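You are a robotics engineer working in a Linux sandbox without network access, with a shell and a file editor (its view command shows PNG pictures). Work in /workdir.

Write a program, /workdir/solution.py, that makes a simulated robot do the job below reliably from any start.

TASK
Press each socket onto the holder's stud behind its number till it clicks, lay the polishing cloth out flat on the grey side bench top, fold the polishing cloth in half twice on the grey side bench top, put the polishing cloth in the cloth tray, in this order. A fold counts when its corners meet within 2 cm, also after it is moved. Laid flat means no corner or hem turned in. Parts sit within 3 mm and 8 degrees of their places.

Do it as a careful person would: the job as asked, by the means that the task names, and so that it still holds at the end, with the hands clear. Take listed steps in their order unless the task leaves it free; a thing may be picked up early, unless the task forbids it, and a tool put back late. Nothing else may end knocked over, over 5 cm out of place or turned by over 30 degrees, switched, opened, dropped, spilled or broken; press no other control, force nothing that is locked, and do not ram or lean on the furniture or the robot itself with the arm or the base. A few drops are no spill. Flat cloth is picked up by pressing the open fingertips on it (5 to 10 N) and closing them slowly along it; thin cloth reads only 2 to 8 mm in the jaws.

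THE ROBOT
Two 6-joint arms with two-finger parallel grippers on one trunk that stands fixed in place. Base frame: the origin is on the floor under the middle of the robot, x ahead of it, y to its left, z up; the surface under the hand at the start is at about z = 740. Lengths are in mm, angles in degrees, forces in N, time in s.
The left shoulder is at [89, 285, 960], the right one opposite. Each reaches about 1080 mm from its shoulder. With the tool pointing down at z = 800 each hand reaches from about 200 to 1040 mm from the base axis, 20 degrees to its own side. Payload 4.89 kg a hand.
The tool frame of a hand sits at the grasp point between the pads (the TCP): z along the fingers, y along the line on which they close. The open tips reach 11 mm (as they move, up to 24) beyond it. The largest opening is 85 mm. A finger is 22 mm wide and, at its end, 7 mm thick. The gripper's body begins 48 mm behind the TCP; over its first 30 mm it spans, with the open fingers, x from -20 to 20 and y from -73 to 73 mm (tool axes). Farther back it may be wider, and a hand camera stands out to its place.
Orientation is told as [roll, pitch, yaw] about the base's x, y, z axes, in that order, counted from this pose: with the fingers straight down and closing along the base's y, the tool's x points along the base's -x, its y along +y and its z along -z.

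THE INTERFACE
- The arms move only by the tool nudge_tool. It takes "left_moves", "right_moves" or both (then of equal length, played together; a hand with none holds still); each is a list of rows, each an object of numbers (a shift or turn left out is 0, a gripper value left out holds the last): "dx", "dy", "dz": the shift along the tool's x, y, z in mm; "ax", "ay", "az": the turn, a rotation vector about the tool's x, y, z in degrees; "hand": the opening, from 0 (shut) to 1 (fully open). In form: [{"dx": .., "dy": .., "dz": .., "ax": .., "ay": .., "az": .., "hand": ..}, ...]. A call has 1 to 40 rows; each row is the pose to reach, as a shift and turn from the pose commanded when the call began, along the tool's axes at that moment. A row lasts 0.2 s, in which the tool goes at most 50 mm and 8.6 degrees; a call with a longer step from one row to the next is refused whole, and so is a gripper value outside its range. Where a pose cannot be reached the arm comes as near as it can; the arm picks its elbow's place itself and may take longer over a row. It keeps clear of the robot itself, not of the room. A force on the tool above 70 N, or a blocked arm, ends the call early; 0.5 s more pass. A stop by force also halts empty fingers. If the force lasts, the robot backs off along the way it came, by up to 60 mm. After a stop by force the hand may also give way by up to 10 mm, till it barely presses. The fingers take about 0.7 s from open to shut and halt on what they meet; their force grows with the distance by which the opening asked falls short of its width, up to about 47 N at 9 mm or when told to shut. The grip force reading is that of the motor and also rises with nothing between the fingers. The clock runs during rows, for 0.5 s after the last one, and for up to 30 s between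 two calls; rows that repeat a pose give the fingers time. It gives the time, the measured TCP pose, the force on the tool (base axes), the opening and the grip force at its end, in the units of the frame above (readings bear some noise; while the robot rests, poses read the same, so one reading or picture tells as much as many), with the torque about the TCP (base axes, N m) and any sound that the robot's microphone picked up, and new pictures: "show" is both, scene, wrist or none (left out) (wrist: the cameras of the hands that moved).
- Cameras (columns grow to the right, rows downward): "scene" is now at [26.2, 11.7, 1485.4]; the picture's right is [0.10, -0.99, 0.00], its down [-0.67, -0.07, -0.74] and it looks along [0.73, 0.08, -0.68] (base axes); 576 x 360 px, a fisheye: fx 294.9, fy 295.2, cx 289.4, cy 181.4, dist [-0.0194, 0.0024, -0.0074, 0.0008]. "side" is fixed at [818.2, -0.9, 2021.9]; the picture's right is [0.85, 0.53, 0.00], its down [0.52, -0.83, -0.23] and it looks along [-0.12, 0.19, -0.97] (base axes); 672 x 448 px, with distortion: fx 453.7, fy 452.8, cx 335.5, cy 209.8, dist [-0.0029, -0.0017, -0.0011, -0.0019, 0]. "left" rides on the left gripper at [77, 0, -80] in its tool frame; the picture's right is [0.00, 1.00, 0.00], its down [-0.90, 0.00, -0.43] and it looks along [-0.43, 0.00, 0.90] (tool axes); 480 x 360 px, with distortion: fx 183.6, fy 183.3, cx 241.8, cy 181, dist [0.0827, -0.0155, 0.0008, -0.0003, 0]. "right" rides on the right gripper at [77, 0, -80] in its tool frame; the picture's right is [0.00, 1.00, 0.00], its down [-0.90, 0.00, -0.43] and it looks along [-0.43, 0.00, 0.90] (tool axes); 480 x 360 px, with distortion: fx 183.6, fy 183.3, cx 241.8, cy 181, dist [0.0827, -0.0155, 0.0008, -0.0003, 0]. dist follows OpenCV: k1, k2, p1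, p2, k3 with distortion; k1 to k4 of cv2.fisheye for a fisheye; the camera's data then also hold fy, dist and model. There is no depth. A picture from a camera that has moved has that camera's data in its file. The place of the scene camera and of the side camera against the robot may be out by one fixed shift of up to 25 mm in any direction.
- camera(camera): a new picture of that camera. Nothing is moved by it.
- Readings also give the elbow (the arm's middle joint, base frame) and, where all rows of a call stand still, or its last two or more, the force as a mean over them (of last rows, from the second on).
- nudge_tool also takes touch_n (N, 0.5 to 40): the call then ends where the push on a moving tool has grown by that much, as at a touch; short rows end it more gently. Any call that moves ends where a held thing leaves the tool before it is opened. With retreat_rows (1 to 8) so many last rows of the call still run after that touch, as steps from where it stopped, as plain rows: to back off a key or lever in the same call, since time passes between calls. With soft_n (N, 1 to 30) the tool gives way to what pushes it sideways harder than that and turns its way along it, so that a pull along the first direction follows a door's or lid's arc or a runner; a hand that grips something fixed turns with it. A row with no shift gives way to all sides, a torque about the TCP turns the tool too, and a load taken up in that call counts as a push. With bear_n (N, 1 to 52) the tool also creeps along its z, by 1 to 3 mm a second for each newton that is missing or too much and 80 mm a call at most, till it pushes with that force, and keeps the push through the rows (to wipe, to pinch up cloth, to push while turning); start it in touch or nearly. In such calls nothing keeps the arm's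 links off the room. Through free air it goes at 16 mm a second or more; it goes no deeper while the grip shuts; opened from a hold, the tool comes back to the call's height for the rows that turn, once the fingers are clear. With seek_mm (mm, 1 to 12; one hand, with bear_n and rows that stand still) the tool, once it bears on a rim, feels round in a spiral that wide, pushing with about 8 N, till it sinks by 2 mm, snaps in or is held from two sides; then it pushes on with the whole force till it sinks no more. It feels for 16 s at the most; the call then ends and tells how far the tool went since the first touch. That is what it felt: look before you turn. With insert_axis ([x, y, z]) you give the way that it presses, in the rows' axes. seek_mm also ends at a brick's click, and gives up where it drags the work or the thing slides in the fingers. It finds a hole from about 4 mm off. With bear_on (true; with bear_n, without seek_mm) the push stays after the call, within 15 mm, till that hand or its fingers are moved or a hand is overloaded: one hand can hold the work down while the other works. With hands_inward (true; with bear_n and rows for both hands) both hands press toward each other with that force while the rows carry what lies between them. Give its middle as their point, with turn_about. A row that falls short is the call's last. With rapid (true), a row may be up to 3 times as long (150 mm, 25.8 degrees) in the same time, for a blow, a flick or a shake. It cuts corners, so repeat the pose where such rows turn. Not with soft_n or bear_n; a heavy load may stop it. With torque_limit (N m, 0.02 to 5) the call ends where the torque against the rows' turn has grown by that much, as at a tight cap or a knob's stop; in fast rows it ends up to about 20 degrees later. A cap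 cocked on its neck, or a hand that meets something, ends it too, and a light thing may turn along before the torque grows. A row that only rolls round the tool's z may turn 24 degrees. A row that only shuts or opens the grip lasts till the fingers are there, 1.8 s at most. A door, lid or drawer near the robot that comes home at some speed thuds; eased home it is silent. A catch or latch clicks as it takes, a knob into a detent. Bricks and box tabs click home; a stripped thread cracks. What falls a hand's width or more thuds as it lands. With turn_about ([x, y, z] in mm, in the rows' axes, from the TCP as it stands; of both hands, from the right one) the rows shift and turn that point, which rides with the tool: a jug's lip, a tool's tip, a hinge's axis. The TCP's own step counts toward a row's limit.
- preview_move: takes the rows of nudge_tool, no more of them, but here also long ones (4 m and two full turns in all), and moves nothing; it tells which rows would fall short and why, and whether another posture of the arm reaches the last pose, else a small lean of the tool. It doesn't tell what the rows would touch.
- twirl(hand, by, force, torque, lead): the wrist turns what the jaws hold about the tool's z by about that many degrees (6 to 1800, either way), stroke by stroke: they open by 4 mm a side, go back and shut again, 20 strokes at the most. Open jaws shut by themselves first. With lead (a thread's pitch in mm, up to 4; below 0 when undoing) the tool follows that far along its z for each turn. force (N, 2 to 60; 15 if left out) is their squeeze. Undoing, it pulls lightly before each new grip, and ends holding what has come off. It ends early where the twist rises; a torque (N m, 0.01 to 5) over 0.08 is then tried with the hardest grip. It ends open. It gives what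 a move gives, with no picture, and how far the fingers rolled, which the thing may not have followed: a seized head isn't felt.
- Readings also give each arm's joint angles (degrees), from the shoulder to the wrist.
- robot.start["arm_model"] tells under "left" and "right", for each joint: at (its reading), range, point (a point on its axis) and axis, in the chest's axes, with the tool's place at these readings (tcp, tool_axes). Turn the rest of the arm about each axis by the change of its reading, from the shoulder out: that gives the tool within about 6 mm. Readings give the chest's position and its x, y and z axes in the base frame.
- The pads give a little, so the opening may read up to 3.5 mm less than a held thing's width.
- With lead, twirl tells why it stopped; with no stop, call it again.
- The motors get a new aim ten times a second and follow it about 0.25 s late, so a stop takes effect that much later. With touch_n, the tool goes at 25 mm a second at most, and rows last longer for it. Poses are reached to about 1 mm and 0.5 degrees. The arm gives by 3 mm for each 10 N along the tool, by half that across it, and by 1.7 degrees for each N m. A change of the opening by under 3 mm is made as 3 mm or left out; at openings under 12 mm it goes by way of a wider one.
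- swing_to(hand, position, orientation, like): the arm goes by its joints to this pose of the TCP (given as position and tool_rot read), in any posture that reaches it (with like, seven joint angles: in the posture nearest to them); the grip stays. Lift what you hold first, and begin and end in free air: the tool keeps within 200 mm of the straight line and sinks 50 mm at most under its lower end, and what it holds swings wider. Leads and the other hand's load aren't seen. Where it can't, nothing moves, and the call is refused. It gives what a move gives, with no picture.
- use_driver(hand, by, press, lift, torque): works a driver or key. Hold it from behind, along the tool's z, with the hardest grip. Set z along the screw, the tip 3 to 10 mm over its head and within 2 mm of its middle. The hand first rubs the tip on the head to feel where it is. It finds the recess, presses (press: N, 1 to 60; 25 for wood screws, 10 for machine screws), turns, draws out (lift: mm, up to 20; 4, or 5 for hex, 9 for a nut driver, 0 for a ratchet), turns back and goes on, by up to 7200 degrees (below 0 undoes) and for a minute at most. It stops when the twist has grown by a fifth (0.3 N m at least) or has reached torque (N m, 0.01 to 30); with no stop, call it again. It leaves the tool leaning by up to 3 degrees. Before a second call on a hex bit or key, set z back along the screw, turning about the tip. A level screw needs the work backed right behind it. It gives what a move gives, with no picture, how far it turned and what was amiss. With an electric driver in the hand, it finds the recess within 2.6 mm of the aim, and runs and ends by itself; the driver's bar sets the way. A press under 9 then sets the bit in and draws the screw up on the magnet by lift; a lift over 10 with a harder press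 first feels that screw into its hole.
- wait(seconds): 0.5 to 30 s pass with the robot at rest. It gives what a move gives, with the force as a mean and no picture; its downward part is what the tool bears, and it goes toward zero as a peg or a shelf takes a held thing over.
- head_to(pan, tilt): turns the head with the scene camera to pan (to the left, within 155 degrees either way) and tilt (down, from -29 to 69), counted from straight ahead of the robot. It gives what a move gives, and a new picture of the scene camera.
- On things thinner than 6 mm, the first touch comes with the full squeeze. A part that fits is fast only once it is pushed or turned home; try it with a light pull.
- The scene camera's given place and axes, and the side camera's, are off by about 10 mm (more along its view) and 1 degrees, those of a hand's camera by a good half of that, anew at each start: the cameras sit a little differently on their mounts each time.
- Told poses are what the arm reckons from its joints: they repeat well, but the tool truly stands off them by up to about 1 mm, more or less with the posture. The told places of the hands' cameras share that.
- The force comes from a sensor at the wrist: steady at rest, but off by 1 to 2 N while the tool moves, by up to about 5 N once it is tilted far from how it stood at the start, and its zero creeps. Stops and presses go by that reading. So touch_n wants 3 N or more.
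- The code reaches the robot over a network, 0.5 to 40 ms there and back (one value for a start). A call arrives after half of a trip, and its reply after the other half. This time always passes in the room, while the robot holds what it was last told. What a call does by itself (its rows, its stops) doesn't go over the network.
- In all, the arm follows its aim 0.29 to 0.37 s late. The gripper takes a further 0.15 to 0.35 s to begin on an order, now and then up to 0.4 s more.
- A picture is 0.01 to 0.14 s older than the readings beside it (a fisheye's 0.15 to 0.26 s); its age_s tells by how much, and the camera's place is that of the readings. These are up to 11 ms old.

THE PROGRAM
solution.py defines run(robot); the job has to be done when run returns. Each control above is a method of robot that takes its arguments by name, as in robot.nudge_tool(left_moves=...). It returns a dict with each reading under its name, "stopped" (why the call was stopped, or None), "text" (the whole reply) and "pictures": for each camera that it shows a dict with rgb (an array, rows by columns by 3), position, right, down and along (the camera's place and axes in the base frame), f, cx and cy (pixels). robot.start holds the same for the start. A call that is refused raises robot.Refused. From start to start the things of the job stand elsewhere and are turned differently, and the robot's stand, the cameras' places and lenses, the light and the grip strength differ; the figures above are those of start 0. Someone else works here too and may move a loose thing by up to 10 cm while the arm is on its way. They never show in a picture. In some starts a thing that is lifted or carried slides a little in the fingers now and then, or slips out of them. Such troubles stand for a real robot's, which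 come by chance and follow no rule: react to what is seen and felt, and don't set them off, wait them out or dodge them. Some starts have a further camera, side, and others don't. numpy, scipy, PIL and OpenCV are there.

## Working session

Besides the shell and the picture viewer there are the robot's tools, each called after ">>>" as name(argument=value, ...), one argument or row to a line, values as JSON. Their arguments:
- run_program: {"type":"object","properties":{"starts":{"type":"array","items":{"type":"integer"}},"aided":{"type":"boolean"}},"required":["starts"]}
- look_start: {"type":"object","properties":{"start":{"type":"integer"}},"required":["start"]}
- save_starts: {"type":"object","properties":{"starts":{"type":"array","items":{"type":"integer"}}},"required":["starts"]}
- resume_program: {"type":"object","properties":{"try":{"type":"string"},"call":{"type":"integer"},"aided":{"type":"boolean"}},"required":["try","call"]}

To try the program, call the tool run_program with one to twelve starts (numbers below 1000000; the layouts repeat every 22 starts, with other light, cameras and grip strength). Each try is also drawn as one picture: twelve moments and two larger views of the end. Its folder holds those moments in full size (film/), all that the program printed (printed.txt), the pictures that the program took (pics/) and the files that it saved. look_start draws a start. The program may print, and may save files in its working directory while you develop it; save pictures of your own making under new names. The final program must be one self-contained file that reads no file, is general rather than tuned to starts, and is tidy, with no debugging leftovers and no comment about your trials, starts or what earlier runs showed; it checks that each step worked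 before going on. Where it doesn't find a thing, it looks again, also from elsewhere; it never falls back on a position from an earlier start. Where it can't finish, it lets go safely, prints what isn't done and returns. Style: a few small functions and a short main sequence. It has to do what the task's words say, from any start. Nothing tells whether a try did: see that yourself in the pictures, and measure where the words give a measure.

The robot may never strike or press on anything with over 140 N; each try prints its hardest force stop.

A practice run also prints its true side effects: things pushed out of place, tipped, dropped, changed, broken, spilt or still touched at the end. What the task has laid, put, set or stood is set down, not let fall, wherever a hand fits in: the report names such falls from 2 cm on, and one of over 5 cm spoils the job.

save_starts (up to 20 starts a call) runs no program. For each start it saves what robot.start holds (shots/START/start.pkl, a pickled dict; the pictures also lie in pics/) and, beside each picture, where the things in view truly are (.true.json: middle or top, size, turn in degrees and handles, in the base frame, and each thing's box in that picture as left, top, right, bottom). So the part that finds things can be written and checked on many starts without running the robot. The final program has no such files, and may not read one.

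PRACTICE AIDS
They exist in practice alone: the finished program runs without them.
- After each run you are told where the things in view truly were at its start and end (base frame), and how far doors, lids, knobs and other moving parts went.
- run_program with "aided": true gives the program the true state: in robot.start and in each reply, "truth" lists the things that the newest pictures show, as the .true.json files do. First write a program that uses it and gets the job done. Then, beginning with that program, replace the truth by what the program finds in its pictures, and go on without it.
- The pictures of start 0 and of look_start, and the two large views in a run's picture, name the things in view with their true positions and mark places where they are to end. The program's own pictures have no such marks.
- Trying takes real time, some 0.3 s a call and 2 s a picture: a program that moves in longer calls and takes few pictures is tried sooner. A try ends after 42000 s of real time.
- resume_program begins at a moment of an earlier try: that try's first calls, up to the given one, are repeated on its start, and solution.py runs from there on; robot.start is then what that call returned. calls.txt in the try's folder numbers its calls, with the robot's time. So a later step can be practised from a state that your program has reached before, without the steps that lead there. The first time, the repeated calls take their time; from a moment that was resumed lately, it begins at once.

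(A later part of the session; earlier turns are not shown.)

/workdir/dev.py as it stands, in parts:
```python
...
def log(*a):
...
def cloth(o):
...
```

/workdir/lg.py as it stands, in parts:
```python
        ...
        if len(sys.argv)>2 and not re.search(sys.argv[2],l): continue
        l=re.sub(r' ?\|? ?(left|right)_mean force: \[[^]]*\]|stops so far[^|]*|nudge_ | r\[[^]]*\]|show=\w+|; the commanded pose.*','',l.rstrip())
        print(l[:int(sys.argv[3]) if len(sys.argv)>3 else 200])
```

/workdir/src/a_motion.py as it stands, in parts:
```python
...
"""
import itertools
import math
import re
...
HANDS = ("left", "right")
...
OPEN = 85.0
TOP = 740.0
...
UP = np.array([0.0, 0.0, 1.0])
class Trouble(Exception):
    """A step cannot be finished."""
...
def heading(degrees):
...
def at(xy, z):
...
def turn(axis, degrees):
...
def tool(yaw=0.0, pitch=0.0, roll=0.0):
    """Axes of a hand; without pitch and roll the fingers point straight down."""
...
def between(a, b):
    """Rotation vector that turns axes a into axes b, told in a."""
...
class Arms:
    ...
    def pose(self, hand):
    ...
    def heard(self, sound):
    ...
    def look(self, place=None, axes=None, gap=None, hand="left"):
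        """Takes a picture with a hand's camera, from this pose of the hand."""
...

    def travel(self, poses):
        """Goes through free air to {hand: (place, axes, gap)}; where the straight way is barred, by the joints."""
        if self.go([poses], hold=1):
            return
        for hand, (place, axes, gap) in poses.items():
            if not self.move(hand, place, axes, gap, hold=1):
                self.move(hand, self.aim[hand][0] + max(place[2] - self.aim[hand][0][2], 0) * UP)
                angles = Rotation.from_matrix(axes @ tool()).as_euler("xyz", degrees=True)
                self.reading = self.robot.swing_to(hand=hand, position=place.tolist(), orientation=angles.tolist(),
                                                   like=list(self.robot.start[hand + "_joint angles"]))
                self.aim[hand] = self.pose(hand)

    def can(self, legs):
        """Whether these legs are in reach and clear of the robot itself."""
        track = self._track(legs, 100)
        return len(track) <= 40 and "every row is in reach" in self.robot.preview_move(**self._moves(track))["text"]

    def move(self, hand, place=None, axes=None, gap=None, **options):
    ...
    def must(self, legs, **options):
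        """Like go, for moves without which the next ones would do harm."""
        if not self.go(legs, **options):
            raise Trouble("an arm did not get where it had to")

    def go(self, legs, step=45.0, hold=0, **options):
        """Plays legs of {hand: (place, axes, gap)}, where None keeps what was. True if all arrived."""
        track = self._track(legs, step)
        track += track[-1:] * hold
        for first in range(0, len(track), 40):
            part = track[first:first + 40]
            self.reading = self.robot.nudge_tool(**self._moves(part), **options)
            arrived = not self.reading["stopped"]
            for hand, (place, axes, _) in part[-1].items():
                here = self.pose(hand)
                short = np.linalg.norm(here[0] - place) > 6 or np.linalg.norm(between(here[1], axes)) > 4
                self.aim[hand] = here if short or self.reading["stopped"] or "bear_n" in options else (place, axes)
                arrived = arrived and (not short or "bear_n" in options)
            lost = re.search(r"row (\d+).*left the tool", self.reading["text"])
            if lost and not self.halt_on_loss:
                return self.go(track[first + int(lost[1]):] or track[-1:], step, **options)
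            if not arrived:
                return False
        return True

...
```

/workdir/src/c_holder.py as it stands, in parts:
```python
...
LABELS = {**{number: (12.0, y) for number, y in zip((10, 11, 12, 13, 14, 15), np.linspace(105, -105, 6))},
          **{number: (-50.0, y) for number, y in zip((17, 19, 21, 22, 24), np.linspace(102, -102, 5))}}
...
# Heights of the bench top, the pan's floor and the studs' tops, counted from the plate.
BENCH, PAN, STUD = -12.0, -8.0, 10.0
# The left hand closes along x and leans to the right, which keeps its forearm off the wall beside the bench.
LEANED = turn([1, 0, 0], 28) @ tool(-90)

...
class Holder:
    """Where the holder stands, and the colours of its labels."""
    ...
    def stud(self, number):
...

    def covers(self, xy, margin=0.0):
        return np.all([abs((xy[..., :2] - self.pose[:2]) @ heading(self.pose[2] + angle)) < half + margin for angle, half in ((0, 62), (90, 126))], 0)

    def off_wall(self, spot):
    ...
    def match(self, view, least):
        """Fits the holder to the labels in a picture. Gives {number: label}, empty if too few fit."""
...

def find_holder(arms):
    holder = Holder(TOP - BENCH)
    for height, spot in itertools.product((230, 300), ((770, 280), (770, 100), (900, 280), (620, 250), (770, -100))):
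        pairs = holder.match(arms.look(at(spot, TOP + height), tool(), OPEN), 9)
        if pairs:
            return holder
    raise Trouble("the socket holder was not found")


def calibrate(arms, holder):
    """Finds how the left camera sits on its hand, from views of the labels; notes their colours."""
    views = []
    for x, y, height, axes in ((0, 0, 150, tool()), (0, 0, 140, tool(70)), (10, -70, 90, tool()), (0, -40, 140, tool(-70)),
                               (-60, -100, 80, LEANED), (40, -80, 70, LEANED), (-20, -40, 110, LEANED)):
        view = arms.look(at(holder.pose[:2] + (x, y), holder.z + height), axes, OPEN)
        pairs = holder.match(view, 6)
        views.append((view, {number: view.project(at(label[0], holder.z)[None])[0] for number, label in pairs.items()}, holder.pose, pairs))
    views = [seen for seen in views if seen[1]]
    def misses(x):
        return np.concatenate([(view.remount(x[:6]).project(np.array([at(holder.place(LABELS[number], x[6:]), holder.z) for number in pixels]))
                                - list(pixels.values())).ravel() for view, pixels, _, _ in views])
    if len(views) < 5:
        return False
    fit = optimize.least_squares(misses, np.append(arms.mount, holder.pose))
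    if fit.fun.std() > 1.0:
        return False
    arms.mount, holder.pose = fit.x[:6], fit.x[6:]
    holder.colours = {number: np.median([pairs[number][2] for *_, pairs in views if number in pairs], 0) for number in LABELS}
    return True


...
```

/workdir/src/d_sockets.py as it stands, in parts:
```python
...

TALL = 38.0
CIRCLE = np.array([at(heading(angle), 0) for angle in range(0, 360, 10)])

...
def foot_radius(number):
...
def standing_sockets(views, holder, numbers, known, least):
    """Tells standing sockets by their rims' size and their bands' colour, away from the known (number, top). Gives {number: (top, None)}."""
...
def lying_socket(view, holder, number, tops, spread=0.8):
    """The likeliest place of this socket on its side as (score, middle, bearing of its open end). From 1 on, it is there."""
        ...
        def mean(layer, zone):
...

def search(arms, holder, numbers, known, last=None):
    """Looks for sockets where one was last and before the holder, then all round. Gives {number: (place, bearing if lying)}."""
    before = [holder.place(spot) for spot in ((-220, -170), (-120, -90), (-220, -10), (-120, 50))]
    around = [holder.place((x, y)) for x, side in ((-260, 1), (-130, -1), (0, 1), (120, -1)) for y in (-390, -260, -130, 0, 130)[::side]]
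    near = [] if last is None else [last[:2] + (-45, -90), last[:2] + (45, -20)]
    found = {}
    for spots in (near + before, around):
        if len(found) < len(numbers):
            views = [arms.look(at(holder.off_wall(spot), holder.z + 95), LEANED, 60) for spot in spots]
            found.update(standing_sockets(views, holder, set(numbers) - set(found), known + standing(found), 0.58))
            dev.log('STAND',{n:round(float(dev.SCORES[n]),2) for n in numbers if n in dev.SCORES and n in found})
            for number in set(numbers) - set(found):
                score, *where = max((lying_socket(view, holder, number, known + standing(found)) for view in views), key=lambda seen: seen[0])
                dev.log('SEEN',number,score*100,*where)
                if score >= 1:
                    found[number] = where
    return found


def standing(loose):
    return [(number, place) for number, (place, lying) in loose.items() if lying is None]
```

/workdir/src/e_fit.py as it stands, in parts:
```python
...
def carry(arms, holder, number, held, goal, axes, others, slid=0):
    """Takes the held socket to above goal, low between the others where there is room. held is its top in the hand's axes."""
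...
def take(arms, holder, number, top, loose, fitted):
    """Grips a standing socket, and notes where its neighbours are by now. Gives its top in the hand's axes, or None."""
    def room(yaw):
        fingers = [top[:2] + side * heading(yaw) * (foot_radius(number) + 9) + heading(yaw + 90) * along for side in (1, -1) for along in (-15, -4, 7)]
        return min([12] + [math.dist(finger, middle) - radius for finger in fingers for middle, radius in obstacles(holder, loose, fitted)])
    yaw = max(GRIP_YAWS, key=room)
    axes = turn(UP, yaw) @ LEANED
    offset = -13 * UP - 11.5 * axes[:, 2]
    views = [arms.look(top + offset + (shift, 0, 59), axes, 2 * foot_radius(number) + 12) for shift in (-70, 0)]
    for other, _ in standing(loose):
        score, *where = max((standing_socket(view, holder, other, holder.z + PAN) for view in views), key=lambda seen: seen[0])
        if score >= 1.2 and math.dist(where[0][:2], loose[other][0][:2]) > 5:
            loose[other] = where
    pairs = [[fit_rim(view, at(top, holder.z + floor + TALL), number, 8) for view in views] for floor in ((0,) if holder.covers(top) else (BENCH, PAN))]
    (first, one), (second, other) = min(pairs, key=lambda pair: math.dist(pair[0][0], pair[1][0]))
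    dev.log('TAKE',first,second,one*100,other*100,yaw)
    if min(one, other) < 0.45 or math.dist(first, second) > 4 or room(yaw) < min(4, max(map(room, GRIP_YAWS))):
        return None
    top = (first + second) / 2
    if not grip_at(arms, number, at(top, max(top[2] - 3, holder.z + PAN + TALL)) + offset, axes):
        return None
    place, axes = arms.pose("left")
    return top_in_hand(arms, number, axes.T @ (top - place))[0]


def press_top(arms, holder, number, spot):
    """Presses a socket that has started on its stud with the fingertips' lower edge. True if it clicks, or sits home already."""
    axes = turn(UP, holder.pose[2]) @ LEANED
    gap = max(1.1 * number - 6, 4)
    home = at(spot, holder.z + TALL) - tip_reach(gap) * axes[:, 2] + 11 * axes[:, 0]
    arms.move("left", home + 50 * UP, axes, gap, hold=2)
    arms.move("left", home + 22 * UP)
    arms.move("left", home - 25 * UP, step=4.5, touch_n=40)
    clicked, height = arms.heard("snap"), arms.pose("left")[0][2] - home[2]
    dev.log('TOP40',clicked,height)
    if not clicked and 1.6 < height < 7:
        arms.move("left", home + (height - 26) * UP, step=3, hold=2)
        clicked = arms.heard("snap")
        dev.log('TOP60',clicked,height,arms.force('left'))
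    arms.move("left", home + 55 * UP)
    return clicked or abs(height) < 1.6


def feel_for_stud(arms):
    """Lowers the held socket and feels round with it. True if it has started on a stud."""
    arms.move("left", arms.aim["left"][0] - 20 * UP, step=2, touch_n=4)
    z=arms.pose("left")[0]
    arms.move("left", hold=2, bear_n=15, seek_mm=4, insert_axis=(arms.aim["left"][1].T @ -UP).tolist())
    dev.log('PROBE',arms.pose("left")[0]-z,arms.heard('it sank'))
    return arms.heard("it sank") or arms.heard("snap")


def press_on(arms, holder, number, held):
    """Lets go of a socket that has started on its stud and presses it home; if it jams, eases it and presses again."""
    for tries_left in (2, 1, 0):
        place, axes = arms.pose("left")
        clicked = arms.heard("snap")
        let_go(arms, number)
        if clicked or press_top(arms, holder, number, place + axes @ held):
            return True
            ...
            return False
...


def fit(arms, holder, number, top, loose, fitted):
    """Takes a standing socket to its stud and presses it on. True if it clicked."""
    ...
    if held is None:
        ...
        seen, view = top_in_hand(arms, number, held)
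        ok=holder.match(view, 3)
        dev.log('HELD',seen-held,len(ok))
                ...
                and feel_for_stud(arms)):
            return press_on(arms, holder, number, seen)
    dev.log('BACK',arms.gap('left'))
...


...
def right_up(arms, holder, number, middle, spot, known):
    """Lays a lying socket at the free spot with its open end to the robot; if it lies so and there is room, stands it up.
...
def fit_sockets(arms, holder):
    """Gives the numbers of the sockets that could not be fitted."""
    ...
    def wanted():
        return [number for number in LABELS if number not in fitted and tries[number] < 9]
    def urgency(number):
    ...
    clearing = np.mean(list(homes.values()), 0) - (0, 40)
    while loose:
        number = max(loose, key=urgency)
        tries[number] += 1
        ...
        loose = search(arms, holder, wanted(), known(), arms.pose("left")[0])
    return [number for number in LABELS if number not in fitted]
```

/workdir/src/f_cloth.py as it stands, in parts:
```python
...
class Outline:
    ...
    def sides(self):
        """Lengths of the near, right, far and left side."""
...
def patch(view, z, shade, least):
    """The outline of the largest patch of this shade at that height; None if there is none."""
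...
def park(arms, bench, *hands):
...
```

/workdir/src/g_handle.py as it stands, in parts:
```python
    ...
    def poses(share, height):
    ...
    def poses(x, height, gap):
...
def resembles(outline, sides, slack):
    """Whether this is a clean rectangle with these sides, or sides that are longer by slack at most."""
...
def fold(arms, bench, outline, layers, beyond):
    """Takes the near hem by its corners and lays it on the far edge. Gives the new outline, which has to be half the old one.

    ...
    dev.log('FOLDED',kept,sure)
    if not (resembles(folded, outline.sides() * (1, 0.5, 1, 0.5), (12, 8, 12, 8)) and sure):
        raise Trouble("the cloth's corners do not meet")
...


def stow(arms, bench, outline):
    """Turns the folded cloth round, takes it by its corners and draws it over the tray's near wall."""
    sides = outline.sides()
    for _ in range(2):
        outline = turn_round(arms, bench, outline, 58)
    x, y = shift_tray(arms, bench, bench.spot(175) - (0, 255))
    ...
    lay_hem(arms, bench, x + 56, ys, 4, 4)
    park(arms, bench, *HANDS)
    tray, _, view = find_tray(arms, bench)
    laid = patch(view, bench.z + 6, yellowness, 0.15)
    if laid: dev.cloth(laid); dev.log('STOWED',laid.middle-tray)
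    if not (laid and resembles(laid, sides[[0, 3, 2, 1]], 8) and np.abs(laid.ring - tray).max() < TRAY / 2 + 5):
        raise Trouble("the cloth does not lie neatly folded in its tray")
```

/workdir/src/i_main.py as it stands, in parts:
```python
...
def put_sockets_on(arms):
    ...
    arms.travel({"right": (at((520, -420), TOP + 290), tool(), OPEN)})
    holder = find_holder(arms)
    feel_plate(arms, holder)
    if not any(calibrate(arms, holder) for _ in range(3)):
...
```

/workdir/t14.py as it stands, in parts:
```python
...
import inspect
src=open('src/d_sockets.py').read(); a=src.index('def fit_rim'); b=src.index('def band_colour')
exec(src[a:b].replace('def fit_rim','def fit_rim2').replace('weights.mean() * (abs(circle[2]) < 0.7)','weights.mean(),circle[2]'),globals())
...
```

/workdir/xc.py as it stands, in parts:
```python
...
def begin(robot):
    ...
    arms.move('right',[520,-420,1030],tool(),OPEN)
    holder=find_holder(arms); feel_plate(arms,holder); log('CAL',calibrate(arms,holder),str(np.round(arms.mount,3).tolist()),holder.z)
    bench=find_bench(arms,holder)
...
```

```bash
cd /workdir && python - <<'E'
p='src/d_sockets.py'; s=open(p).read()
s=s.replace("known + standing(found), 0.58))","known + standing(found), 0.62))")
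s=s.replace('''    before = [holder.place(spot)''','''    if last is not None and not holder.match(arms.look(at(holder.pose[:2], holder.z + 180), tool(), OPEN), 4):
        locate_holder(arms, holder)
    before = [holder.place(spot)''')
open(p,'w').write(s)

p='src/c_holder.py'; s=open(p).read()
a=s.index('def find_holder'); b=s.index('def calibrate')
s=s[:a]+'''def locate_holder(arms, holder):
    for height, spot in itertools.product((230, 300), ((770, 280), (770, 100), (900, 280), (620, 250), (770, -100))):
        if holder.match(arms.look(at(spot, TOP + height), tool(), OPEN), 5 if holder.colours else 9):
            return
    raise Trouble("the socket holder was not found")


'''+s[b:]
open(p,'w').write(s)

p='src/i_main.py'; s=open(p).read()
s=s.replace("    holder = find_holder(arms)\n","    holder = Holder(TOP - BENCH)\n    locate_holder(arms, holder)\n")
open(p,'w').write(s)
p='xc.py'; s=open(p).read()
s=s.replace("holder=find_holder(arms);","holder=Holder(752); locate_holder(arms,holder);")
open(p,'w').write(s)

p='src/e_fit.py'; s=open(p).read()
a=s.index('    views = [arms.look(top + offset'); b=s.index('    pairs = [[fit_rim')
s=s[:a]+'''    above = at(top, holder.z + TALL + (64 if holder.covers(top, 60) else 54)) + offset
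    views = [arms.look(above + at(shift * heading(yaw), 0), axes, 2 * foot_radius(number) + 12) for shift in (-70, 0)]
    seen = standing_sockets(views, holder, [number, *loose], [(other, holder.stud(other)) for other in fitted], 0.8)
    loose.update({other: where for other, where in seen.items() if other != number and math.dist(where[0][:2], loose[other][0][:2]) > 5})
'''+s[b:]
s=s.replace("if min(one, other) < 0.45 or math.dist","if min(one, other) < 0.3 or max(one, other) < 0.65 or math.dist")
a=s.index('def feel_for_stud'); b=s.index('def press_on')
s=s[:a]+'''def feel_for_stud(arms, holder, held):
    """Lowers the held socket and feels round with it. True if it has started on a stud."""
    arms.move("left", arms.aim["left"][0] - 20 * UP, step=2, touch_n=4)
    z=arms.pose("left")[0]
    arms.move("left", hold=2, bear_n=15, seek_mm=4, insert_axis=(arms.aim["left"][1].T @ -UP).tolist())
    place, axes = arms.pose("left")
    depth = holder.z + STUD + TALL - (place + axes @ held)[2]
    dev.log('PROBE',arms.pose("left")[0]-z,arms.heard('it sank'),depth)
    return arms.heard("it sank") or arms.heard("snap") or 2.5 < depth < 8


'''+s[b:]
s=s.replace("        feel_for_stud(arms)\n","        feel_for_stud(arms, holder, held)\n")
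a=s.index("        ok=holder.match(view, 3)"); b=s.index("            return press_on(")
s=s[:a]+'''        dev.log('HELD',seen-held)
        if (holder.match(view, 3) and math.dist(seen, held) < 1.5
                and carry(arms, holder, number, seen, holder.stud(number), turn(UP, holder.pose[2]) @ LEANED, others)
                and feel_for_stud(arms, holder, seen)):
'''+s[b:]
s=s.replace("if number not in fitted and tries[number] < 9]","if number not in fitted]")
s=s.replace("    while loose:\n        number = max(loose, key=urgency)","    while loose and sum(tries.values()) < 45:\n        number = max(loose, key=urgency)")
s=s.replace("    return [number for number in LABELS if number not in fitted]\n","    return wanted()\n") if False else s
open(p,'w').write(s)

p='src/a_motion.py'; s=open(p).read()
a=s.index('    def travel('); b=s.index('    def can(')
s=s[:a]+'''    def travel(self, poses):
        """Goes through free air to {hand: (place, axes, gap)}, or as near as it can; high up, by the joints if the straight way is barred."""
        if self.go([poses], hold=1):
            return
        for hand, (place, axes, gap) in poses.items():
            if not self.move(hand, place, axes, gap, hold=1) and place[2] > TOP + 200:
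                self.move(hand, self.aim[hand][0] + max(place[2] - self.aim[hand][0][2], 0) * UP)
                angles = Rotation.from_matrix(axes @ tool()).as_euler("xyz", degrees=True)
                with contextlib.suppress(self.robot.Refused):
                    self.reading = self.robot.swing_to(hand=hand, position=place.tolist(), orientation=angles.tolist(),
                                                       like=list(self.robot.start[hand + "_joint angles"]))
                    self.aim[hand] = self.pose(hand)

'''+s[b:]
s=s.replace("import itertools\n","import contextlib\nimport itertools\n")
open(p,'w').write(s)
E
tail -36 src/e_fit.py; python cs.py 049 | cut -c1-260; python sl.py 049 'BACK|SEEN|LYING|TOP60' | cut -c1-400
```

```text
    lean = 0 if middle[1] < holder.pose[1] + 40 else 12 + 16 * abs(heading(open_end)[1])
    if grip_lying(arms, number, middle + 4 * at(heading(yaw), 0), turn([1, 0, 0], lean) @ tool(grip)):
        swing_socket(arms, number, middle, spot, turn(UP, spin), holder.z + (62 if crowded or holder.covers(middle) else 36))
    return True


def fit_sockets(arms, holder):
    """Gives the numbers of the sockets that could not be fitted."""
    fitted, tries, blanks = [], dict.fromkeys(LABELS, 0), []
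    def known():
        return [(number, at(holder.stud(number), holder.z + TALL)) for number in fitted] + blanks
    def wanted():
        return [number for number in LABELS if number not in fitted]
    def urgency(number):
        place, lying = loose[number]
        return lying is None or holder.covers(place, 35), holder.covers(place, 35), -tries[number] // 3, LABELS[number][0], round(place[0] / 50)
    loose = search(arms, holder, wanted(), known())
    if not loose:
        return list(LABELS)
    homes = {number: place[:2] for number, (place, _) in loose.items()}
    clearing = np.mean(list(homes.values()), 0) - (0, 40)
    while loose and sum(tries.values()) < 45:
        number = max(loose, key=urgency)
        tries[number] += 1
        place, lying = loose.pop(number)
        dev.log('NEXT',number,place,lying)
        if lying is None and fit(arms, holder, number, place, loose, fitted):
            fitted.append(number)
            if loose:
                continue
        elif lying is not None:
            spot = homes.get(number, clearing) if standing(loose) else clearing
            if not right_up(arms, holder, number, place, spot, known() + standing(loose)):
                blanks.append((number, place + 15 * UP))
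        loose = search(arms, holder, wanted(), known(), arms.pose("left")[0])
    return [number for number in LABELS if number not in fitted]
start24 t 998.1 529.6 301.4 REDO an arm did not get where it had to miss miss <349 pinch left the tool> miss miss FLAT(4) 
   g[1.6,1.6] d[14.3,9.4] ex[5,2,2,0] fl[4,3] C[328,15,331,5,336,323] 
   g[2.4,2.9] d[13.8,16.9] ex[2,2,2,-2] fl[2,2] C[4,8,11,5,9,3] 
   g[4.8,4.0] STOWED [5.2,2.0] ex[0,-2,-3,-2] fl[2,2] C[2,6,10,3,8,4] DONE
start26 t 376.3 <223 travel out of reach> <224 travel out of reach>
start27 t 1015.7 <234 carry left the tool> 580.2 297.9 FLAT(3) 
   g[1.5,1.5] d[9.8,13.5] ex[6,-3,2,5] fl[2,4] C[321,17,330,6,328,323] 
   g[2.4,2.4] d[12.5,11.7] ex[3,-2,4,1] fl[2,3] C[10,6,4,7,10,7] 
   g[6.5,5.6] STOWED [1.3,4.8] ex[2,-2,-1,5] fl[4,4] C[16,12,7,5,11,15] DONE
start29 t 885.1 531.5 250.1 FLAT(3) 
   g[1.5,1.5] d[10.6,12.4] ex[10,-1,0,4] fl[2,4] C[330,8,332,4,335,327] 
   g[2.4,2.4] d[14.2,10.4] ex[3,2,0,0] fl[2,2] C[7,7,2,4,4,8] 
   g[4.8,4.8] STOWED [8.1,10.0] ex[-3,-8,-3,-6] fl[3,3] C[14,9,4,3,8,12] DONE
start31 t 1125.1 <227 carry left the tool> 529.0 196.2 FLAT(3) 
   g[1.5,1.5] d[8.4,10.5] ex[6,-2,6,3] fl[4,3] C[7,335,13,334,332,337] 
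   g[4.5,2.5] d[26.7,11.4] ex[6,-1,51,2] fl[16,45] C[5,91,12,96,91,96] REDO the cloth's corners do not meet <396 pinch left the tool> miss FLAT(4) 
   g[1.5,1.5] d[8.4,9.8] ex[9,2,-1,0] fl[6,4] C[331,3,329,5,331,329] 
   g[2.5,2.5] d[14.8,8.2] ex[-1,4,4,-2] fl[2,2] C[5,3,11,11,7,9] 
   g[5.2,5.2] STOWED [0.3,5.1] ex[-1,-10,-8,-7] fl[2,2] C[7,7,11,4,12,8] DONE
start32 t 85.9 <65 travel out of reach> <66 travel out of reach>
start34 t 631.8 
start35 t 1054.6 <251 press_top left the tool> 528.0 198.4 REDO an arm did not get where it had to FLAT(5) 
   g[1.5,1.5] d[9.1,11.6] ex[2,0,3,0] fl[4,3] C[9,330,12,332,336,326] 
   g[2.4,2.4] d[10.1,7.6] ex[0,6,4,-1] fl[2,3] C[11,12,2,3,4,10] <550 take_hem left the tool> <551 take_hem left the tool> 
   g[4.8,6.0] STOWED [0.9,4.3] ex[-4,-9,-6,-8] fl[2,3] C[4,9,7,3,9,6] DONE
start39 t 1087.9 <146 carry left the tool> <283 swing_socket left the tool> 529.8 249.9 FLAT(5) 
   g[1.6,1.6] d[13.7,11.1] ex[3,1,5,2] fl[2,3] C[335,5,333,6,338,330] 
   g[2.3,2.3] d[13.8,13.9] ex[3,0,1,-1] fl[2,3] C[2,5,6,6,5,6] 
   g[4.8,4.8] STOWED [2.6,1.5] ex[2,-2,-4,-1] fl[3,2] C[2,4,12,10,6,11] DONE
start40 t 1225.1 530.5 200.2 FLAT(5) 
   g[1.6,1.6] d[30.4,20.9] FOLDED True False ex[3,2,8,-4] fl[5,8] C[327,24,327,19,342,312] REDO the cloth's corners do not meet FLAT(4) <500 take_hem left the tool> 
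   g[1.6,1.6] d[12.9,12.9] ex[3,1,4,0] fl[3,3] C[14,330,10,330,335,325] 
   g[2.5,2.5] d[16.2,14.3] ex[2,-2,2,-4] fl[1,3] C[3,1,11,12,3,12] 
   g[6.5,4.7] STOWED [-0.4,7.8] ex[-6,-6,-6,-1] fl[3,3] C[7,2,6,6,9,5] DONE
== runs/049_start24 
 BACK 21.6 !#349 pinchleft the
== runs/049_start26 Not done: the sockets and the cloth, as it found no way there; nothing moved.
 !#84 press_toppassed its limit at 70 N  BACK 31.6 SEEN 24 57.5 [667.1,284.3,782.1] SEEN 24 94.7 [715.2,282.5,760.1] 348
== runs/049_start27 
 BACK 20.1 !#167 press_toppassed its limit at 70 N  !#234 carryleft the BACK 0.0 SEEN 22 0.0 SEEN 22 123.9 [675.7,525.1,759.1] 342 LYING 22 123.6 [673.9,524.0,759.1] 342 SEEN 22 30.1 [814.6,371.7,790.3] SEEN 22 125.2 [705.4,415.5,759.1] 252 LYING 22 120.2 [705.8,411.5,759.1] 252 SEEN 22 19.5 [907.4,418.1,790.3] SEEN 22 120.4 [704.8,410.5,759.1] 180 LYING 22 116.6 [701.5,409.4,759.1] 180
== runs/049_start29 
 !#84 press_toppassed its limit at 70 N  BACK 25.5 BACK 25.5
== runs/049_start31 
 !#227 carryleft the BACK 0.0 !#396 pinchleft the
== runs/049_start32 Not done: the sockets and the cloth, as it found no way there; nothing moved.
 SEEN 10 58.4 [758.0,272.1,790.4] SEEN 10 89.4 [710.2,478.1,755.4] 270
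== runs/049_start34 Not done: the sockets and the cloth, as sockets [21] are not on their studs.

== runs/049_start35 
 TOP60 False 1.7 [-9.0,1.6,50.7] TOP60 True 2.3 [-7.0,3.3,49.3] BACK 29.6 !#251 press_topleft the !#550 take_hemleft the !#551 take_hemleft the
== runs/049_start39 
 !#115 press_toppassed its limit at 70 N  !#146 carryleft the BACK 0.0 SEEN 17 21.8 [832.5,379.3,790.6] SEEN 17 156.3 [732.9,462.4,756.5] 264 LYING 17 152.9 [731.6,463.2,756.5] 264 SEEN 17 16.8 [806.1,278.3,790.6] SEEN 17 142.8 [677.2,375.9,756.5] 186 LYING 17 136.1 [678.4,375.2,756.5] 186 !#283 swing_socketleft the SEEN 17 12.3 [770.8,266.9,790.6] SEEN 17 145.8 [699.0,377.3,756.5] 180 LYING 17 13
== runs/049_start40 
 BACK 21.7 BACK 28.5 !#500 take_hemleft the
```

```bash
cd /workdir && for s in 24 35; do grep -B3 -A3 "^REDO an" runs/049_start$s/log.txt | cut -c1-300; echo; done; grep -B12 -A3 "TOP60 False" runs/049_start35/log.txt | sed -E 's/ r\[[^]]*\]//; s/nudge_ //; s/insert_axis=\[[^]]*\]//; s/; the commanded pose.*//' | cut -c1-220 | tail -12; grep -A12 "TOP60 False" runs/049_start35/log.txt | grep -E "^(TOP|PROBE|NEXT|BACK)"
```

```text
SPAN 354.7 [2.4, 12.0]
#296 nudge_ must t=512.7 (8s) L[491.0,238.8,1012.8] r[0,0,-90] F[0.3,-0.6,0.4] g2.4/48 R[490.3,-116.7,1011.6] r[1,0,90] F[0.1,0.1,-0.1] g12.0/43 
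#297 nudge_ must t=518.3 (19s) L[850.9,238.4,776.4] r[0,0,-90] F[0.8,-0.1,0.8] g2.4/48 R[850.3,-116.0,774.0] r[1,0,90] F[-0.1,-0.3,-0.2] g12.0/43 
REDO an arm did not get where it had to
#298 nudge_ let_down t=520.0 (5s) L[851.9,238.2,876.7] r[0,0,-90] F[1.1,-0.4,-0.4] g2.4/48 R[850.2,-115.6,874.1] r[1,0,90] F[0.0,0.4,-0.7] g12.0/44 
#299 nudge_ let_down t=522.0 (7s) L[729.5,238.7,876.8] r[0,0,-90] F[0.5,-1.0,0.6] g2.4/47 R[728.0,-116.2,873.7] r[1,0,90] F[-0.1,-0.2,-0.7] g12.0/44 
#300 nudge_ let_down t=526.9 (16s) L[729.7,238.8,780.2] r[0,0,-90] F[0.5,-0.8,0.4] g2.4/47 R[729.0,-115.5,778.4] r[1,0,90] F[0.0,0.1,2.1] g11.5/43 touch_n=5 stopped in row 11 (right hand): the force on the tool changed by as much as was asked; the commanded pose now lies on the row's line, as far al

SPAN 356.0 [2.7, 2.4]
#402 nudge_ must t=628.7 (8s) L[490.2,151.3,1012.2] r[0,0,-90] F[-0.2,-1.6,-0.2] g2.7/41 R[488.9,-207.2,1011.6] r[1,0,90] F[0.6,0.8,0.5] g2.4/17 
#403 nudge_ must t=634.3 (18s) L[849.2,150.2,773.6] r[0,0,-90] F[-0.2,-1.7,-0.4] g2.7/40 R[849.2,-205.3,774.2] r[0,0,90] F[0.1,0.1,0.1] g2.4/17 
REDO an arm did not get where it had to
#404 nudge_ let_down t=636.0 (6s) L[849.4,149.7,873.4] r[-1,0,-90] F[-0.1,-1.9,-0.5] g2.7/41 R[849.1,-205.2,874.7] r[0,0,90] F[0.0,0.4,-0.2] g2.4/16 
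#405 nudge_ let_down t=638.1 (9s) L[728.0,149.5,874.7] r[0,0,-90] F[0.8,-1.5,-0.4] g2.7/41 R[727.6,-205.1,874.6] r[0,0,90] F[0.1,0.2,0.1] g2.4/17 
#406 nudge_ let_down t=643.3 (21s) L[728.3,149.6,766.9] r[0,0,-90] F[-0.3,-1.4,0.1] g2.7/41 R[728.2,-205.8,767.6] r[0,0,90] F[0.8,0.1,0.5] g2.4/17 touch_n=5 stopped in row 12 (right hand): the force on the tool changed by as much as was asked; the commanded pose now lies on the row's line, as far al

PROBE [-0.4, -1.8, -3.5] True
#61 let_go t=101.0 (1s) L[858.6,295.9,790.4] F[0.7,-0.8,0.2] g32.8/0 
#62 let_go t=102.2 (1s) L[858.8,296.0,854.4] F[-0.4,-0.7,-0.6] g32.8/0 
#63 press_top t=104.1 (1s) L[858.1,299.7,865.9] F[-0.2,-0.2,0.0] g7.7/0 
#64 press_top t=105.0 (1s) L[858.5,299.9,838.5] F[-0.3,-0.5,-0.1] g7.7/0 
#65 press_top t=107.8 (3s) L[859.0,298.8,818.3] F[-0.9,-0.9,4.0] g7.7/1 touch_n=40 stopped in row 11 (left hand): the force on the tool changed by as much as was asked
TOP40 False 1.7
#66 press_top t=110.6 (3s) L[858.8,298.7,817.4] F[-9.0,1.6,50.7] g8.0/3 
TOP60 False 1.7 [-9.0, 1.6, 50.7]
#67 press_top t=111.7 (1s) L[856.6,302.0,844.4] F[-0.3,-0.3,-0.6] g7.7/0 heard: snap
#68 grip_at t=113.4 (1s) L[858.6,295.7,826.8] F[-0.3,-0.1,-0.1] g34.3/0 
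#69 grip_at t=115.7 (2s) L[859.0,295.8,791.0] F[0.4,-0.3,-0.7] g34.3/0 touch_n=6 
TOP60 False 1.7 [-9.0, 1.6, 50.7]
PROBE [-0.8, 1.2, -1.0] True
```

```bash
cd /workdir && cat > t16.py <<'E'
import sys,glob,re,numpy as np
rows=[]
for d in sorted(sum([glob.glob('runs/'+r+'*') for r in sys.argv[1].split(',')],[])):
    L=open(d+'/log.txt').read().split('\n'); cam='';k=0
    for i,l in enumerate(L):
        if 'camera=' in l: cam=l.split('camera=')[1][0]
        if 'CLOTH' in l: c=np.array(eval(re.search(r'\[\[.*\]\]',l).group(0)))
        if l.startswith('FOLDED'): pass
        if l.startswith('OUTLINE') and L[i+1].startswith('CORNERS'):
            area=float(l.split()[3]); sides=eval(re.search(r'sides (\[[^]]*\])',l)[1]); fl=eval(l.split('flaws ')[1]); C=eval(L[i+1][8:])
            if 0.2<area<0.32 and max(C)<45 and (L[i+2].startswith('FOLDED') or L[i+2].startswith('STOWED') or len(sys.argv)>2):
                rows.append((cam,max(C),f"{d[5:8]}s{d[14:]:3} {cam} max {max(C):2} dx{np.ptp(c[:,0]):3} dy{np.ptp(c[:,1]):3} dz{np.ptp(c[:,2]):3} area {area:.3f} {np.round(sides).astype(int).tolist()} {np.round(fl).astype(int).tolist()}"))
for r in sorted(rows): print(r[2])
E
python t16.py 047,048,049
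```

```text
049s39  l max  6 dx  5 dy  4 dz  5 area 0.253 [170, 169, 168, 167] [2, 3]
047s1   l max  7 dx  4 dy  3 dz  7 area 0.252 [169, 166, 168, 169] [2, 2]
049s29  l max  8 dx  6 dy  4 dz  5 area 0.252 [169, 168, 166, 169] [2, 2]
047s0   l max  9 dx  5 dy  4 dz  7 area 0.254 [172, 167, 169, 168] [2, 3]
047s15  l max  9 dx  6 dy  4 dz  8 area 0.251 [170, 166, 167, 167] [2, 3]
047s8   l max  9 dx  9 dy  3 dz  5 area 0.250 [169, 168, 166, 168] [1, 3]
047s0   l max 10 dx  4 dy  8 dz  6 area 0.249 [171, 167, 166, 165] [1, 2]
047s1   l max 10 dx  7 dy  4 dz  9 area 0.251 [169, 170, 167, 166] [2, 3]
047s11  l max 10 dx 10 dy  5 dz  4 area 0.253 [169, 171, 169, 165] [2, 3]
047s21  l max 10 dx  9 dy  1 dz  5 area 0.252 [169, 168, 168, 168] [1, 3]
049s27  l max 10 dx  6 dy  7 dz  9 area 0.253 [170, 165, 171, 169] [2, 3]
047s3   l max 11 dx  6 dy  1 dz 11 area 0.253 [168, 169, 168, 169] [1, 3]
049s24  l max 11 dx  5 dy  3 dz 10 area 0.251 [169, 168, 167, 167] [2, 2]
049s31  l max 11 dx  8 dy  5 dz 10 area 0.253 [168, 169, 168, 169] [2, 2]
047s19  l max 12 dx  8 dy  5 dz  9 area 0.251 [171, 164, 167, 170] [5, 3]
049s35  l max 12 dx  9 dy  1 dz 10 area 0.254 [169, 171, 168, 168] [2, 3]
049s40  l max 12 dx 11 dy  2 dz  6 area 0.249 [170, 165, 167, 166] [1, 3]
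047s0   l max 13 dx 11 dy  8 dz  4 area 0.255 [169, 165, 173, 171] [1, 4]
047s1   l max 13 dx 12 dy  3 dz  7 area 0.252 [169, 168, 170, 167] [2, 4]
047s6   l max 13 dx  6 dy 12 dz  4 area 0.255 [169, 169, 173, 166] [3, 4]
047s0   l max 14 dx  9 dy 10 dz 11 area 0.251 [171, 169, 166, 166] [2, 4]
047s16  l max 14 dx  9 dy  7 dz 11 area 0.254 [167, 170, 171, 167] [4, 3]
047s3   l max 18 dx 12 dy 10 dz 10 area 0.255 [167, 167, 174, 169] [3, 3]
047s19  l max 36 dx 11 dy 34 dz 10 area 0.275 [181, 168, 186, 169] [3, 3]
049s35  r max  9 dx  7 dy  5 dz  7 area 0.234 [164, 160, 161, 164] [2, 3]
049s40  r max  9 dx  8 dy  4 dz  5 area 0.236 [164, 160, 162, 165] [3, 3]
049s24  r max 10 dx  4 dy  2 dz  9 area 0.247 [169, 165, 164, 167] [2, 2]
049s31  r max 12 dx 10 dy  3 dz  8 area 0.234 [167, 160, 160, 162] [2, 2]
049s39  r max 12 dx 10 dy  4 dz  7 area 0.249 [171, 165, 164, 168] [3, 2]
049s29  r max 14 dx 11 dy  5 dz  9 area 0.237 [166, 160, 163, 162] [3, 3]
048s14  r max 16 dx 14 dy  1 dz  8 area 0.244 [168, 164, 163, 166] [2, 2]
049s27  r max 16 dx 10 dy 10 dz 12 area 0.257 [172, 167, 169, 170] [4, 4]
047s11  r max 19 dx 16 dy  5 dz  8 area 0.253 [168, 171, 166, 168] [2, 2]
047s15  r max 20 dx 19 dy 10 dz  4 area 0.255 [170, 173, 165, 169] [4, 4]
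047s21  r max 22 dx 19 dy 12 dz  7 area 0.256 [172, 172, 166, 170] [2, 6]
047s6   r max 35 dx 35 dy 12 dz  3 area 0.246 [161, 176, 163, 167] [1, 4]
047s3   r max 39 dx 33 dy 21 dz  3 area 0.262 [178, 176, 167, 168] [5, 12]
047s0   r max 41 dx 40 dy 10 dz  2 area 0.257 [167, 181, 167, 167] [2, 4]
047s0   r max 42 dx 40 dy 16 dz  9 area 0.266 [179, 182, 167, 165] [5, 10]
```

```bash
cd /workdir && python - <<'E'
p='src/a_motion.py'; s=open(p).read()
s=s.replace("        if not self.go(legs, **options):\n            raise","        if not self.go(legs, within=20, **options):\n            raise")
s=s.replace("def go(self, legs, step=45.0, hold=0, **options):","def go(self, legs, step=45.0, hold=0, within=6, **options):")
s=s.replace("np.linalg.norm(here[0] - place) > 6 or np.linalg.norm(between(here[1], axes)) > 4","np.linalg.norm(here[0] - place) > within or np.linalg.norm(between(here[1], axes)) > 0.7 * within")
s=s.replace("or track[-1:], step, **options)","or track[-1:], step, within=within, **options)")
open(p,'w').write(s)

p='src/e_fit.py'; s=open(p).read()
s=s.replace("step=4.5, touch_n=40)","step=3.5, touch_n=40)")
s=s.replace('''    return clicked or abs(height) < 1.6''','''    return clicked or arms.heard("snap") or abs(height) < 1.6''')
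a=s.index('def fit_sockets')
s=s[:a]+'''def fit_sockets(arms, holder):
    """Gives the numbers of the sockets that could not be fitted."""
    fitted, tries, blanks = [], dict.fromkeys(LABELS, 0), []
    def urgency(number):
        place, lying = loose[number]
        return lying is None or holder.covers(place, 35), holder.covers(place, 35), -tries[number] // 3, LABELS[number][0], round(place[0] / 50)
    loose = search(arms, holder, fitted, blanks)
    homes = {number: place[:2] for number, (place, _) in loose.items()}
    while loose and sum(tries.values()) < 45:
        number = max(loose, key=urgency)
        tries[number] += 1
        place, lying = loose.pop(number)
        dev.log('NEXT',number,place,lying)
        if lying is None and fit(arms, holder, number, place, loose, fitted):
            fitted.append(number)
            if loose or len(fitted) == len(LABELS):
                continue
        elif lying is not None:
            spot = homes[number] if standing(loose) and number in homes else np.mean(list(homes.values()), 0) - (0, 40)
            if not right_up(arms, holder, number, place, spot, holder.tops(fitted) + blanks + standing(loose)):
                blanks.append((number, place + 15 * UP))
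        loose = search(arms, holder, fitted, blanks, arms.pose("left")[0])
    return [number for number in LABELS if number not in fitted]
'''
s=s.replace("[(other, holder.stud(other)) for other in fitted], 0.8)","holder.tops(fitted), 0.8)")
open(p,'w').write(s)

p='src/c_holder.py'; s=open(p).read()
s=s.replace('''    def covers(self''','''    def tops(self, numbers):
        """(number, top) of these sockets when they sit on their studs."""
        return [(number, at(self.stud(number), self.z + TALL)) for number in numbers]

    def covers(self''')
s=s.replace("BENCH, PAN, STUD = -12.0, -8.0, 10.0\n","BENCH, PAN, STUD = -12.0, -8.0, 10.0\nTALL = 38.0\n")
open(p,'w').write(s)

p='src/d_sockets.py'; s=open(p).read()
s=s.replace("TALL = 38.0\n","")
a=s.index('def search('); b=s.index('def standing(loose)')
s=s[:a]+'''def search(arms, holder, fitted, blanks, last=None):
    """Looks for the other sockets where the hand last was and before the holder, then all round. blanks are places where none lay after all.

    Gives {number: (place, bearing if lying)}."""
    if last is not None and not holder.match(arms.look(at(holder.pose[:2], holder.z + 180), tool(), OPEN), 4):
        locate_holder(arms, holder)
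    near = [] if last is None else [last[:2] + (-45, -90), last[:2] + (45, -20)]
    before = [holder.place(spot) for spot in ((-220, -170), (-120, -90), (-220, -10), (-120, 50))]
    around = [holder.place((x, y)) for x, side in ((-260, 1), (-130, -1), (0, 1), (120, -1)) for y in (-390, -260, -130, 0, 130)[::side]]
    numbers, known, found = set(LABELS) - set(fitted), holder.tops(fitted), {}
    for spots in (near + before, around):
        if len(found) < len(numbers):
            views = [arms.look(at(holder.off_wall(spot), holder.z + 95), LEANED, 60) for spot in spots]
            found.update(standing_sockets(views, holder, numbers - set(found), known + standing(found), 0.62))
            dev.log('STAND',{n:round(float(dev.SCORES[n]),2) for n in numbers if n in dev.SCORES and n in found})
            for number in numbers - set(found):
                score, *where = max((lying_socket(view, holder, number, known + blanks + standing(found)) for view in views), key=lambda seen: seen[0])
                dev.log('SEEN',number,score*100,*where)
                if score >= 1:
                    found[number] = where
    return found


'''+s[b:]
open(p,'w').write(s)

p='src/g_handle.py'; s=open(p).read()
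s=s.replace('''    if not (resembles(folded, outline.sides() * (1, 0.5, 1, 0.5), (12, 8, 12, 8)) and sure):''','''    if not (resembles(folded, SIDE / np.array([layers, 2, layers, 2]), 7 + 6 * (layers == 1) * np.array([1, 0, 1, 0])) and sure):''')
s=s.replace("Gives the new outline, which has to be half the old one.","Gives the new outline, whose size tells that the corners meet.")
s=s.replace('''    sides = outline.sides()
    for _ in range(2):
        outline = turn_round''','''    for _ in range(2):
        outline = turn_round''')
a=s.index("    park(arms, bench, *HANDS)\n    tray, _, view")
s=s[:a]+'''    park(arms, bench, *HANDS)
    arms.travel({"right": (arms.aim["right"][0] - (0, 200, 0), tool(), None)})
    view = arms.look(np.array([x, y + 50, bench.z + 350]), tool(), OPEN)
    laid, tray = patch(view, bench.z + 6, yellowness, 0.15), patch(view, bench.z + RIM, blueness, 0.1)
    if laid and tray: dev.cloth(laid); dev.log('STOWED',laid.middle-tray.middle)
    if not (laid and tray and resembles(laid, SIDE / 2, 8) and np.abs(laid.middle - tray.middle).max() < 35):
        raise Trouble("the cloth does not lie neatly folded in its tray")
'''
open(p,'w').write(s)
E
python -c "import xc"; grep -n "def shift_tray" -A22 src/g_handle.py | head -30
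```

```text
31:def shift_tray(arms, bench, goal, goal_yaw=0.0):
32-    """Slides the tray by its right wall till its middle is at goal. Gives its middle."""
33-    def grip(middle, yaw, height):
34-        return {"right": (at(middle + heading(yaw - 90) * (TRAY / 2 - 3), bench.z + RIM + height), tool(yaw), None)}
35-    park(arms, bench, "left")
36-    for _ in range(4):
37-        middle, yaw, _ = find_tray(arms, bench)
38-        if math.dist(middle, goal) < 12 and abs(yaw - goal_yaw) < 5:
39-            return middle
40-        arms.move("right", *grip(middle, yaw, 55)["right"][:2], 30)
41-        if arms.go([grip(middle, yaw, 9)], step=5, touch_n=6):
42-            arms.move("right", gap=0)
43-            if arms.gap("right") > 0.5:
44-                arms.go([grip(middle + share * (goal - middle), yaw + share * (goal_yaw - yaw), 10) for share in np.linspace(0, 1, 9)[1:]], step=15)
45-                bench.tray = goal
46-        arms.move("right", gap=20)
47-        arms.move("right", arms.aim["right"][0] + 70 * UP, step=25)
48-    raise Trouble("the cloth tray could not be slid along")
49-
50-
51-def plan_room(arms, bench):
52-    """Gives the tray's middle and yaw, and a place for it as far to the right as the cloth needs and the bench allows."""
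53-    park(arms, bench, "left")
```

```bash
cd /workdir && python - <<'E'
p='src/g_handle.py'; s=open(p).read()
s=s.replace("7 + 6 * (layers == 1) * np.array([1, 0, 1, 0]))","(13, 7, 13, 7) if layers == 1 else 7)")
open(p,'w').write(s)
E
python -c "import xc"
```

```text
(no output)
```

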